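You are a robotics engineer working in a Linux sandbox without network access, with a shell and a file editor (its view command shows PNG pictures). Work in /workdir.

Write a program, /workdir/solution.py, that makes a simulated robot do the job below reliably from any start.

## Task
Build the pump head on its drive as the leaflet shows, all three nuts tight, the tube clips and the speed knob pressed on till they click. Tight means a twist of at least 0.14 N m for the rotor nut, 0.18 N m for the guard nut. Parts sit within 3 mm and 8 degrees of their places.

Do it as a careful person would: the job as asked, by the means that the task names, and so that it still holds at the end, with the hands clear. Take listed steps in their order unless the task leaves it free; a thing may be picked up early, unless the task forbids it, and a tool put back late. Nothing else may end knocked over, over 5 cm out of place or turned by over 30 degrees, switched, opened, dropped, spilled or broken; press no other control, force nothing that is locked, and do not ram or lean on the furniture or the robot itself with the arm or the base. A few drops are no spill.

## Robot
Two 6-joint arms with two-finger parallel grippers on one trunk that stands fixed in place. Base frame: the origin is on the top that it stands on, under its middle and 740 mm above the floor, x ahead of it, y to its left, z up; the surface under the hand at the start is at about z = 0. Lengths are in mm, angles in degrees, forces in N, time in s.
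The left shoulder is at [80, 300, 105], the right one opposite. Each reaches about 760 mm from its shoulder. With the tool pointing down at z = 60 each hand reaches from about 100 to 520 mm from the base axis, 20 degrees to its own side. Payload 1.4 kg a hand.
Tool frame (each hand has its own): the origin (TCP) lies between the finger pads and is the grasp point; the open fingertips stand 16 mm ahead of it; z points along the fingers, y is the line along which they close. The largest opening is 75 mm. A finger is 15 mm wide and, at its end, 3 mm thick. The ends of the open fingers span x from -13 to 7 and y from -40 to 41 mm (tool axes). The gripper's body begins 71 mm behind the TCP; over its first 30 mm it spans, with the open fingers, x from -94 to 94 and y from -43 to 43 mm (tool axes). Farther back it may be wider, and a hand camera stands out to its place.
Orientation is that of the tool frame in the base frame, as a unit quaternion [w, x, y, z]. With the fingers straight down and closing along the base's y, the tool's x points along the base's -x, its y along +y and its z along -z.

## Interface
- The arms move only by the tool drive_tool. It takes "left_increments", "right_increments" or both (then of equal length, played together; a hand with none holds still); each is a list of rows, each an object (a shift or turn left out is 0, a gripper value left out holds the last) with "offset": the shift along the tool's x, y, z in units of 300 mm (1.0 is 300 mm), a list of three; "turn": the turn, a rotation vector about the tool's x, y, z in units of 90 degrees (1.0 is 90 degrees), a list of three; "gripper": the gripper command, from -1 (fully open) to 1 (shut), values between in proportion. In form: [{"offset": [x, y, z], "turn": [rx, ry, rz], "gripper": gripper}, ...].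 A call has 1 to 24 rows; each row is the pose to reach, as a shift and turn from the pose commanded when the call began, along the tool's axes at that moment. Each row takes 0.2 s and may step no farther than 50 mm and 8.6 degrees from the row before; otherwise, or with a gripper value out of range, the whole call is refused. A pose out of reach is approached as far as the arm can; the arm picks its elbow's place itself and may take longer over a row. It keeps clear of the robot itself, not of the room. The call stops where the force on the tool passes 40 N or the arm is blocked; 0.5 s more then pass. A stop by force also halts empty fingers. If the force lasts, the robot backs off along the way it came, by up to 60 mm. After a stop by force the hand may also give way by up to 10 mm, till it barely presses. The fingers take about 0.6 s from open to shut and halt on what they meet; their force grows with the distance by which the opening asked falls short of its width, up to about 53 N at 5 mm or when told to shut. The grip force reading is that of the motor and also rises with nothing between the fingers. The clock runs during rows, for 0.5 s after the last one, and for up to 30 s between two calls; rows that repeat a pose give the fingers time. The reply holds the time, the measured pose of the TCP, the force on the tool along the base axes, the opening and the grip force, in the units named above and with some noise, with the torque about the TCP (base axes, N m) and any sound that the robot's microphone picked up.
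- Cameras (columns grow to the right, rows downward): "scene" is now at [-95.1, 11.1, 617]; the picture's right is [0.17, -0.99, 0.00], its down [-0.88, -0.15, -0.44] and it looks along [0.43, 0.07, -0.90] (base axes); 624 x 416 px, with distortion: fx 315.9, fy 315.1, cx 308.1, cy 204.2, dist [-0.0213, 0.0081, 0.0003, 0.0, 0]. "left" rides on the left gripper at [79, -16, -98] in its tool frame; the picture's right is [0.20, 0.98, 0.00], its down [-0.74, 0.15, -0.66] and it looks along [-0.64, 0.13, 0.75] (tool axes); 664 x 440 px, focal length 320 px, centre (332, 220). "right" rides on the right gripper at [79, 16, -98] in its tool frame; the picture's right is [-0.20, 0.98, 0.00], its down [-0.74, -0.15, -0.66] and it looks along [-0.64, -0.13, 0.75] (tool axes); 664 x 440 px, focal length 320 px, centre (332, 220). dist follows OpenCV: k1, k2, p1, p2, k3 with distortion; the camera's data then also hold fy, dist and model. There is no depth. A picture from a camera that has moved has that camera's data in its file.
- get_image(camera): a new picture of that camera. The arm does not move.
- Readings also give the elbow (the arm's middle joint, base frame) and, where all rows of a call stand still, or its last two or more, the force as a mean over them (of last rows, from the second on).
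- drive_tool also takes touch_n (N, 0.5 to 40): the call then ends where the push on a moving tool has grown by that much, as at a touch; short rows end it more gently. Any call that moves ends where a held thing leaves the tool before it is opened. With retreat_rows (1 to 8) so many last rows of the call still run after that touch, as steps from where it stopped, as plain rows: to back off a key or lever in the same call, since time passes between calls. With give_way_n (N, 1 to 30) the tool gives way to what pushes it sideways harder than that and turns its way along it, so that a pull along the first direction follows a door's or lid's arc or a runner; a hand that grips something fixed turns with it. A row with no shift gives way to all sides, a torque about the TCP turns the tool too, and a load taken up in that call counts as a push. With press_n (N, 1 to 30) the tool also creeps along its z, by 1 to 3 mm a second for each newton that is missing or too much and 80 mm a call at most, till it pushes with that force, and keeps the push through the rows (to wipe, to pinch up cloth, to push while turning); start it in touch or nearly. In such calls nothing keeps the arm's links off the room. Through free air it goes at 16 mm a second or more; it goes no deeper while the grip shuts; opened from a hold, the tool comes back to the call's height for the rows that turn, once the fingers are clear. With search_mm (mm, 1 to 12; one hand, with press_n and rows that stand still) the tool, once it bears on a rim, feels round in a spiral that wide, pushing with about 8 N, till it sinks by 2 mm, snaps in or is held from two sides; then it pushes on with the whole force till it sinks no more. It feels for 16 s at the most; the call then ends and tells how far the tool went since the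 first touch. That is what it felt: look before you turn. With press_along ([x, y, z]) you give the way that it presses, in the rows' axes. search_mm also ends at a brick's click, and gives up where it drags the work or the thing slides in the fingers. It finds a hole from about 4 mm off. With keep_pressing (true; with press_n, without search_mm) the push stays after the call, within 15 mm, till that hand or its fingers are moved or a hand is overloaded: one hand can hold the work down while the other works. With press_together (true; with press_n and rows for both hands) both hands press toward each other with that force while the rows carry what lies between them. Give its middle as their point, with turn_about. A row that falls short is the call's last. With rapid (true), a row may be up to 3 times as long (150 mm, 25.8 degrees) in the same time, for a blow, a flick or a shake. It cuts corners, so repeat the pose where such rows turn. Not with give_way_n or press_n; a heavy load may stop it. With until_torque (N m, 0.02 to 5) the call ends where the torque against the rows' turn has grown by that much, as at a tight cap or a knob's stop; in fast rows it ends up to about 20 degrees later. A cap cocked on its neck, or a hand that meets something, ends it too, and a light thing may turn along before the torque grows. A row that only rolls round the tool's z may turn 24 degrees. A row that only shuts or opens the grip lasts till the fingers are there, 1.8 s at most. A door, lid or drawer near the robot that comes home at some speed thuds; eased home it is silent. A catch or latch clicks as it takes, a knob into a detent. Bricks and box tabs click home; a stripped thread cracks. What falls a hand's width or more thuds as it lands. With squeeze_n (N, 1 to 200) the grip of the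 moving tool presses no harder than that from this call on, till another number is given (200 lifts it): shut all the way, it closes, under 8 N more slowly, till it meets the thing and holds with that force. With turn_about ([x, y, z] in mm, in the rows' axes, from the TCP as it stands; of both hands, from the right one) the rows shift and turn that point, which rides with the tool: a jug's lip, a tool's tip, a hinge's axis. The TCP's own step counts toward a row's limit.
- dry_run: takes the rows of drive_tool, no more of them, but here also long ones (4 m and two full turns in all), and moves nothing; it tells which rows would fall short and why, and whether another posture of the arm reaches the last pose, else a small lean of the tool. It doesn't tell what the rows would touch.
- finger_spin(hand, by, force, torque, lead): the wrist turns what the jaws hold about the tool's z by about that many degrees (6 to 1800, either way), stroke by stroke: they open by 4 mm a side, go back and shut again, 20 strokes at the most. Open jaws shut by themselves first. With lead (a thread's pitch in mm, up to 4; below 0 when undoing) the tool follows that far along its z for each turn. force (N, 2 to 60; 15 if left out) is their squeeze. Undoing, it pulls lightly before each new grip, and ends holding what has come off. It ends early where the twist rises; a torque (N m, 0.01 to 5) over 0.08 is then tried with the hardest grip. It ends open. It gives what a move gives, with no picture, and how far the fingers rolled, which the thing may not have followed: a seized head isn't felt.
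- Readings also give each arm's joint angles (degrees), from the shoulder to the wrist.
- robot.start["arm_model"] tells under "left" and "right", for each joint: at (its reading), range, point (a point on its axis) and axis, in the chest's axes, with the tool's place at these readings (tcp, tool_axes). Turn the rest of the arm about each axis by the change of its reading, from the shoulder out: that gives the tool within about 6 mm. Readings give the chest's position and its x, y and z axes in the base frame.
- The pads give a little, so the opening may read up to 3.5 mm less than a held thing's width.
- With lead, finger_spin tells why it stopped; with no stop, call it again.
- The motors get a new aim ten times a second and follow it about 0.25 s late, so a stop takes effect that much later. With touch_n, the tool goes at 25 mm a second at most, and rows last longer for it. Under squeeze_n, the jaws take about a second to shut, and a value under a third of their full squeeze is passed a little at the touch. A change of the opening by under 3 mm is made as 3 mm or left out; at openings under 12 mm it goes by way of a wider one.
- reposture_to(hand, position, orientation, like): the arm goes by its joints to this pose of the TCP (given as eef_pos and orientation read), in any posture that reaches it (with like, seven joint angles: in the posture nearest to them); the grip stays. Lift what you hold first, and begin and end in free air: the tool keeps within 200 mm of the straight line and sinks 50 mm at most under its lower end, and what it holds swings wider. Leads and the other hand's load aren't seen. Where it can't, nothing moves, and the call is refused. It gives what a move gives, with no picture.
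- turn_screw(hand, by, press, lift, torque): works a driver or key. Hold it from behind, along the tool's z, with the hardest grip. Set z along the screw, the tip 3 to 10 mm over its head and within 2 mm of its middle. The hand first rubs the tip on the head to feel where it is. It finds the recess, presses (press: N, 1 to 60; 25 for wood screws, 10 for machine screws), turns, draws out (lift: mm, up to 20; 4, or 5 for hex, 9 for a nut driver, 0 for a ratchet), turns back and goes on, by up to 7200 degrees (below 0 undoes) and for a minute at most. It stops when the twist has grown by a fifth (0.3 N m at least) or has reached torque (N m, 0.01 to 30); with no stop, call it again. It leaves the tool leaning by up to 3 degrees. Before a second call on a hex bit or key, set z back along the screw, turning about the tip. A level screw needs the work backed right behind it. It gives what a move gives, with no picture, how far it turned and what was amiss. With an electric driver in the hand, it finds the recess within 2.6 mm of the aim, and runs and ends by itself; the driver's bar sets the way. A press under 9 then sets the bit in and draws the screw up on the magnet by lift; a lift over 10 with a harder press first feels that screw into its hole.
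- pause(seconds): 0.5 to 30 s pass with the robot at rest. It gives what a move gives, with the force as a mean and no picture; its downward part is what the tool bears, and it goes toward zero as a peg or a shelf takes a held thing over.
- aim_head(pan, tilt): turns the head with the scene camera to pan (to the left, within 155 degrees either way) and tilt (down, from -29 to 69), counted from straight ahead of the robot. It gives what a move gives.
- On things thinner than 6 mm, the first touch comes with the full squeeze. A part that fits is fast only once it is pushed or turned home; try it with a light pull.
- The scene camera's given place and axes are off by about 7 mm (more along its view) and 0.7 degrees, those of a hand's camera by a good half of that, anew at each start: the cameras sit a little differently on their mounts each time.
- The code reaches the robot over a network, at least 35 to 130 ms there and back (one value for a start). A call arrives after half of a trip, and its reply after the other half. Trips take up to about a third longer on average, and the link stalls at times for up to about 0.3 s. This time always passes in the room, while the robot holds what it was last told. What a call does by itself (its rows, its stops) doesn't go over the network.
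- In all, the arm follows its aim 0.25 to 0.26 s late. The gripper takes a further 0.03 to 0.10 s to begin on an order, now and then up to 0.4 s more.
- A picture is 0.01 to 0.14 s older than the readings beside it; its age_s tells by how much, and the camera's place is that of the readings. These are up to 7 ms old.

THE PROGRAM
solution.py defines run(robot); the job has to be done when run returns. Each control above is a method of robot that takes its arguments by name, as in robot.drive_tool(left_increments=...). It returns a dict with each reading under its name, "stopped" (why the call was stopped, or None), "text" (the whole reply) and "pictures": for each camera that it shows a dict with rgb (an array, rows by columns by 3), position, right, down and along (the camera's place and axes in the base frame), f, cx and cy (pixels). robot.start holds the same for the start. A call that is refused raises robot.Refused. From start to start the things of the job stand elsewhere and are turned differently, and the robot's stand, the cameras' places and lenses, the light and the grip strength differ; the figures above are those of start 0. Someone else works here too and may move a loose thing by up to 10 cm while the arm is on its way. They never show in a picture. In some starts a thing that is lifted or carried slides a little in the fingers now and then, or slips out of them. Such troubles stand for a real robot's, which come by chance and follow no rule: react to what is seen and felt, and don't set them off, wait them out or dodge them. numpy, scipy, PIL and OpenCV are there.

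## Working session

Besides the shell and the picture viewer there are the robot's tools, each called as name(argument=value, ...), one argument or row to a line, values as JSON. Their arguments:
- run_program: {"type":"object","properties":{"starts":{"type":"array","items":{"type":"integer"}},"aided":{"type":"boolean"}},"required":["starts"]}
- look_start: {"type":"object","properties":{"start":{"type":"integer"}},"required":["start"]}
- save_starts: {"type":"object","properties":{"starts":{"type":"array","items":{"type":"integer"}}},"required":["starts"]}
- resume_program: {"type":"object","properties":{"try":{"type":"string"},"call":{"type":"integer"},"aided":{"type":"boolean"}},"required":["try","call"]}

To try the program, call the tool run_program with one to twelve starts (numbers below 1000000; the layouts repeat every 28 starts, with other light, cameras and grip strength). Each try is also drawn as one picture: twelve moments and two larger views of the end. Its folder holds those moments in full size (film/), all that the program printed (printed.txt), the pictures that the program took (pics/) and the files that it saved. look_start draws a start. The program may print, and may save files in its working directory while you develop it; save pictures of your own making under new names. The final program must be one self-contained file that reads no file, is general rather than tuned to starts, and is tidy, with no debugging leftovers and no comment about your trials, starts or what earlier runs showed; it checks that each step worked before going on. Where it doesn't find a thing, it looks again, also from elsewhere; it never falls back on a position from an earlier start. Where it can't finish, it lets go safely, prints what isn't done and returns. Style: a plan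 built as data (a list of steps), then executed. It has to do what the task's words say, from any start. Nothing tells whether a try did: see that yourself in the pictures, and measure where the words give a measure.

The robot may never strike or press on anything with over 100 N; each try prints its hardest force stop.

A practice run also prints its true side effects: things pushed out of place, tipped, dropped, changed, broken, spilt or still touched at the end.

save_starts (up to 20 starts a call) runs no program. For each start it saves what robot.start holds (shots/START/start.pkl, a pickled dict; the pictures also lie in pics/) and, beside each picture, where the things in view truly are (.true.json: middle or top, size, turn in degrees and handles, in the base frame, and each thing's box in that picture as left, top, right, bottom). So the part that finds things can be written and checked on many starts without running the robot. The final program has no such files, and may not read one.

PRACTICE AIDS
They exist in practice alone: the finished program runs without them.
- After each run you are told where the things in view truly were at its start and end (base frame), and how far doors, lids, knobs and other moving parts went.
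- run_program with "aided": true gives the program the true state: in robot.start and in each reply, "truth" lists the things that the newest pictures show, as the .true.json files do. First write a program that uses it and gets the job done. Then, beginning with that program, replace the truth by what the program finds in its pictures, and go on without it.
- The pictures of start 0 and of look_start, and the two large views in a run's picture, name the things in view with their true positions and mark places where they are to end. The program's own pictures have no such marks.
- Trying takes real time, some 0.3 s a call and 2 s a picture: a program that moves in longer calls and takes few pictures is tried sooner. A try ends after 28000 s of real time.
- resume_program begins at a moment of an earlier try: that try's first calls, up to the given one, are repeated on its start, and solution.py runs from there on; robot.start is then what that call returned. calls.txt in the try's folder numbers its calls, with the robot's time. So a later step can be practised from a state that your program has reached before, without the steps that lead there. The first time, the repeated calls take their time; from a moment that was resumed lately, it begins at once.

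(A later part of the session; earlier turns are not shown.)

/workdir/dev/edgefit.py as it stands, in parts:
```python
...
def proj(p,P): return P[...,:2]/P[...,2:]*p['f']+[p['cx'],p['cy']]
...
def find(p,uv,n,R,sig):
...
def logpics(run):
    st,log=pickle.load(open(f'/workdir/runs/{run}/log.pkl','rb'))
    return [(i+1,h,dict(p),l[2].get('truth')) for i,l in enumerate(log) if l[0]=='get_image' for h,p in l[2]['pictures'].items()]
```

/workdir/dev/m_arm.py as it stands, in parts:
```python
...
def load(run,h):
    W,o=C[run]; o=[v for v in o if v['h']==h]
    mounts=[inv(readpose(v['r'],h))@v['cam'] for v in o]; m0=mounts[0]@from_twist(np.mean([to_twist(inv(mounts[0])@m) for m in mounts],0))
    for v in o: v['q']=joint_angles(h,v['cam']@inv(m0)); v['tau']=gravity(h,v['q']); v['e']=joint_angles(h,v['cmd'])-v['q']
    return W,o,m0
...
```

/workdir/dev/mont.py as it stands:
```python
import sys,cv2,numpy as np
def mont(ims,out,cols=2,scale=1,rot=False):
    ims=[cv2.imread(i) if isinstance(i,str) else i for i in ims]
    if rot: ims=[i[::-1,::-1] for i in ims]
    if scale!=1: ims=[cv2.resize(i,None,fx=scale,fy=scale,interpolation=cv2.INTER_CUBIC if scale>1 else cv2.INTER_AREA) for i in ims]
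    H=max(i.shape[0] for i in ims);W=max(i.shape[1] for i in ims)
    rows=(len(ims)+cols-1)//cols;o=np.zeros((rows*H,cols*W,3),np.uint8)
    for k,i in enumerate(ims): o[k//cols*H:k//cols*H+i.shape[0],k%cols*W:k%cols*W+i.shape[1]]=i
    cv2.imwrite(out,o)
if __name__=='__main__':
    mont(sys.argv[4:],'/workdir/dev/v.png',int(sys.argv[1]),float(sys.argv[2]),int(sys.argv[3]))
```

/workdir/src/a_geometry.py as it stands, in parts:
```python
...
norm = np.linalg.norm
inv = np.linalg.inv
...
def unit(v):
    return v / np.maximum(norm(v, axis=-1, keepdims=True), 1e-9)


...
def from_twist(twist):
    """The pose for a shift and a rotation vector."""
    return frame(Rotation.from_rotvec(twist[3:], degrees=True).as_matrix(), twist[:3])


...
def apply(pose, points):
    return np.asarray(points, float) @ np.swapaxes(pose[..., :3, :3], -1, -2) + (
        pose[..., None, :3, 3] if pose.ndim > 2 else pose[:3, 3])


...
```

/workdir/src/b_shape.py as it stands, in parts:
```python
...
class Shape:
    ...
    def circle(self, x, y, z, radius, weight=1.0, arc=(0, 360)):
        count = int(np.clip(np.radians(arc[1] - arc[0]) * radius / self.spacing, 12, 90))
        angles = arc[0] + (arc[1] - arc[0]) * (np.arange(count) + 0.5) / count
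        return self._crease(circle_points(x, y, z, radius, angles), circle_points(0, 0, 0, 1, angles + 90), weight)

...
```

View /workdir/dev/v.png

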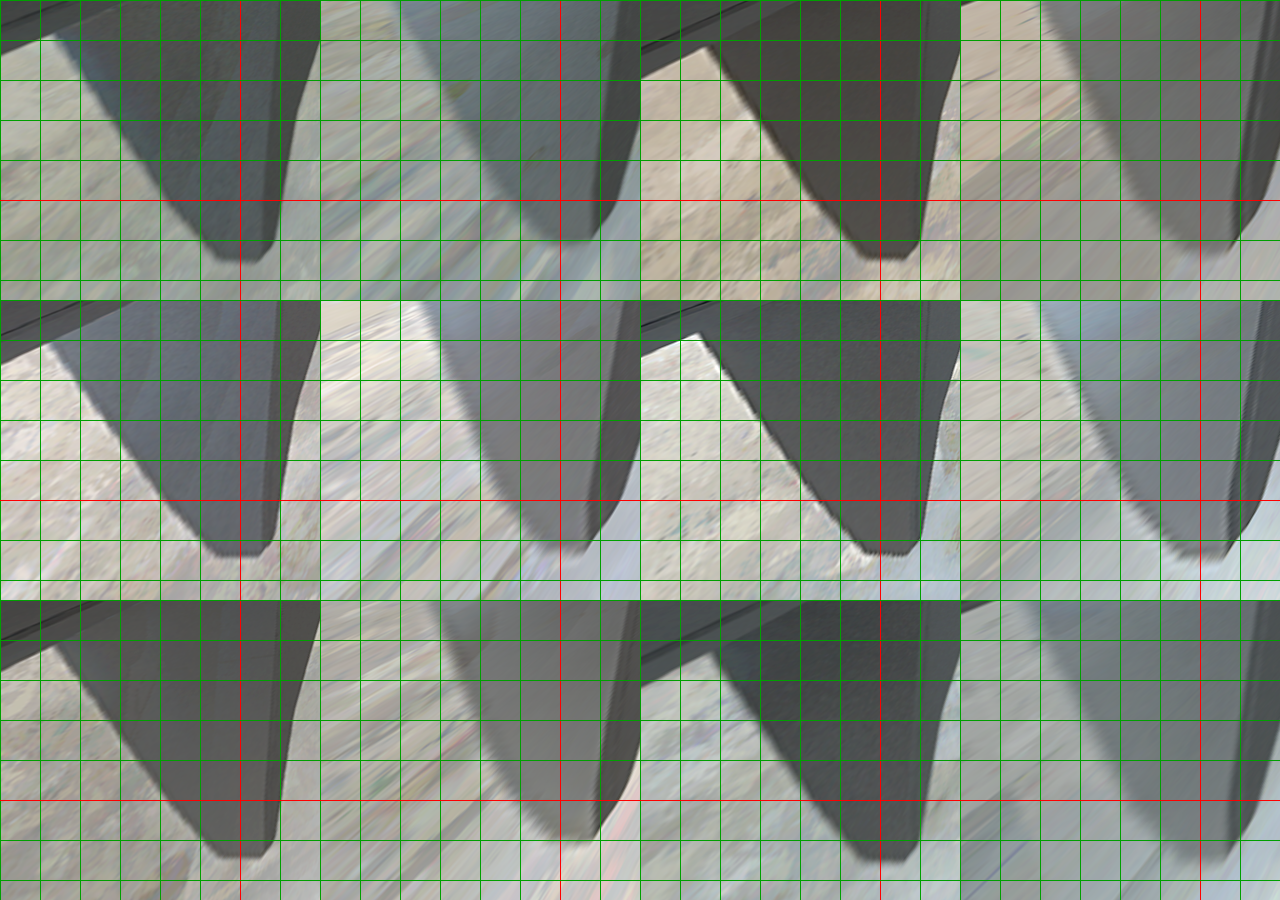

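```bash
cd /workdir/dev && cat > m_fing2.py <<'E'
from edgefit import *
MM=pickle.load(open('mounts.pkl','rb'))
V=[]
for (run,h),m in MM.items():
    ps=[p for _,hh,p,_ in logpics(run) if hh==h]
    V.append([dict(ps[0],rgb=np.median([p['rgb'] for p in ps[:25]],0).astype('u1')),inv(m)])
pickle.dump(V,open('fingviews.pkl','wb'))
# polyline: far edge A(top)-B(tip far)-C(tip near, inner)-D(tip near outer)-E-F-G outer edge ; inner near edge C-H
P0=np.array([[-38,0,-30],[-6,0,14],[5,0,14.5],[5,2.5,14],[6,4.5,-5],[7,7,-20],[8.5,15,-45],[8.5,0,-40.]])
SEG=[(0,1),(1,2),(2,3),(3,4),(4,5),(5,6),(2,7)]
def pts(P,half=37.5):
    X=[];T=[]
    for s in (1,-1):
        Q=(P+[0,half,0])*[1,s,1]
        for a,b in SEG:
            n=max(2,int(norm(P0[a]-P0[b])/1.2)); t=(np.arange(n)[:,None]+.7)/(n+.4); X.append(Q[a]+(Q[b]-Q[a])*t); T.append(np.tile(unit(Q[b]-Q[a]),(n,1)))
    return np.concatenate(X),np.concatenate(T)
x=np.zeros(24+36)
for R in (6,5,4,3,2,2):
    obs=[]
    for i,(p,M) in enumerate(V):
        X,T=pts(P0+x[:24].reshape(8,3)); M=M@from_twist(x[24+6*i:30+6*i]); uv=proj(p,apply(M,X)); n=unit(proj(p,apply(M,X+T*.1))-uv)[:,::-1]*[1,-1]
        o,g=find(p,uv,n,R,R*.6); obs.append((uv+n*o[:,None],n,np.sqrt(g)))
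    def f(x):
        X,T=pts(P0+x[:24].reshape(8,3))
        return np.r_[np.concatenate([w*np.sum((proj(p,apply(M@from_twist(x[24+6*i:30+6*i]),X))-t)*n,1) for i,((p,M),(t,n,w)) in enumerate(zip(V,obs))]),x[:24]*.4,x[24:]*np.tile([2,2,2,4,4,4],6)]
    s=least_squares(f,x,loss='soft_l1',f_scale=.5); x=s.x
print(P0+x[:24].reshape(8,3)); print(x[24:].reshape(6,6)); print(np.sqrt(np.mean(s.fun**2)))
out=[]
for i,(p,M) in enumerate(V[:4]):
    X,T=pts(P0+x[:24].reshape(8,3)); uv=proj(p,apply(M@from_twist(x[24+6*i:30+6*i]),X))
    im=cv2.resize((255*(p['rgb'][:,:,::-1]/255.)**.6).astype('u1'),None,fx=2,fy=2,interpolation=cv2.INTER_CUBIC)
    for q in uv*2+.5: cv2.circle(im,tuple((q*16).astype(int)),12,(0,255,0),-1,cv2.LINE_AA,4)
    out.append(im[260:880,150:1200])
mont(out[2:],'v.png',1)
E
python m_fing2.py
```

```text
[[-42.02   1.55 -27.49]
 [ -6.1   -0.4   12.45]
 [  6.43  -0.54  12.94]
 [  6.51   2.48  14.2 ]
 [  6.29   7.16 -10.93]
 [  6.4    7.93 -14.02]
 [  6.37  20.83 -44.43]
 [  6.7    2.34 -39.94]]
[[-0.4  -0.7  -0.33  0.06 -0.05 -0.44]
 [ 0.59  0.3   0.29  0.03  0.03  0.41]
 [-0.66 -0.25 -0.03 -0.    0.02  0.4 ]
 [ 0.63 -0.04  0.    0.03  0.04  0.27]
 [-0.04 -0.56 -0.41  0.01 -0.03 -0.  ]
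 [-0.05  0.1   1.27 -0.03  0.01  0.31]]
0.3344046087539848
```

View /workdir/dev/v.png

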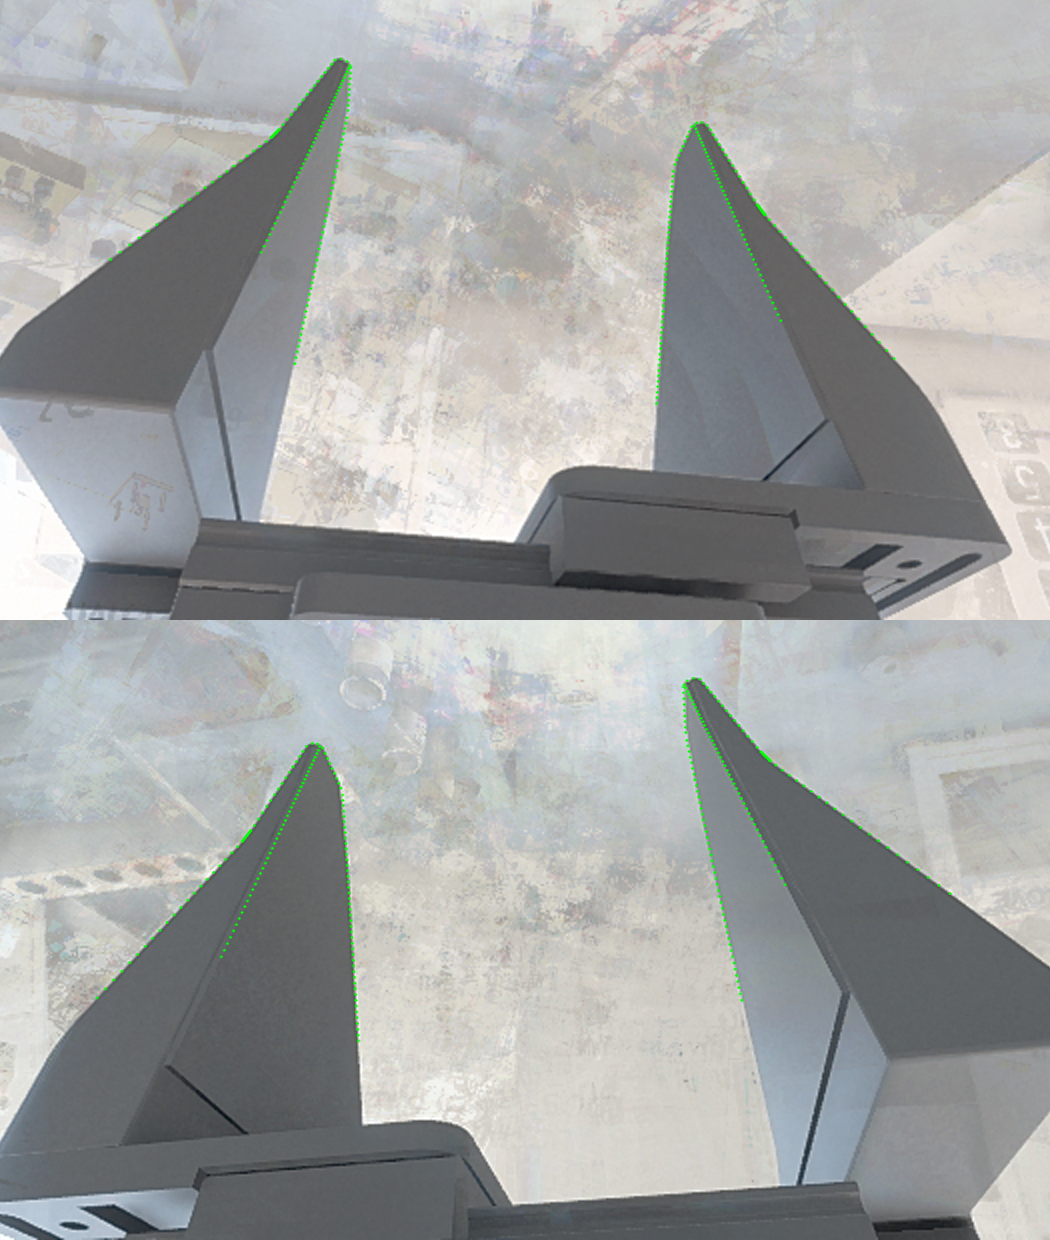

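```bash
cd /workdir
cd dev && ls ../shots/5 ../shots/5/pics && python - <<'E'
import cv2,numpy as np
from mont import mont
out=[]
for s in (5,7,11,12,13,17):
    im=cv2.imread(f'../shots/{s}/pics/000_scene.png'); im=cv2.resize(im,None,fx=1.5,fy=1.5,interpolation=cv2.INTER_CUBIC); cv2.putText(im,str(s),(5,25),0,.8,(0,0,255),2); out.append(im)
mont(out,'v.png',2)
E
```

```text
../shots/5:
pics
start.pkl

../shots/5/pics:
000_left.json
000_left.png
000_left.true.json
000_right.json
000_right.png
000_right.true.json
000_scene.json
000_scene.png
000_scene.true.json
```

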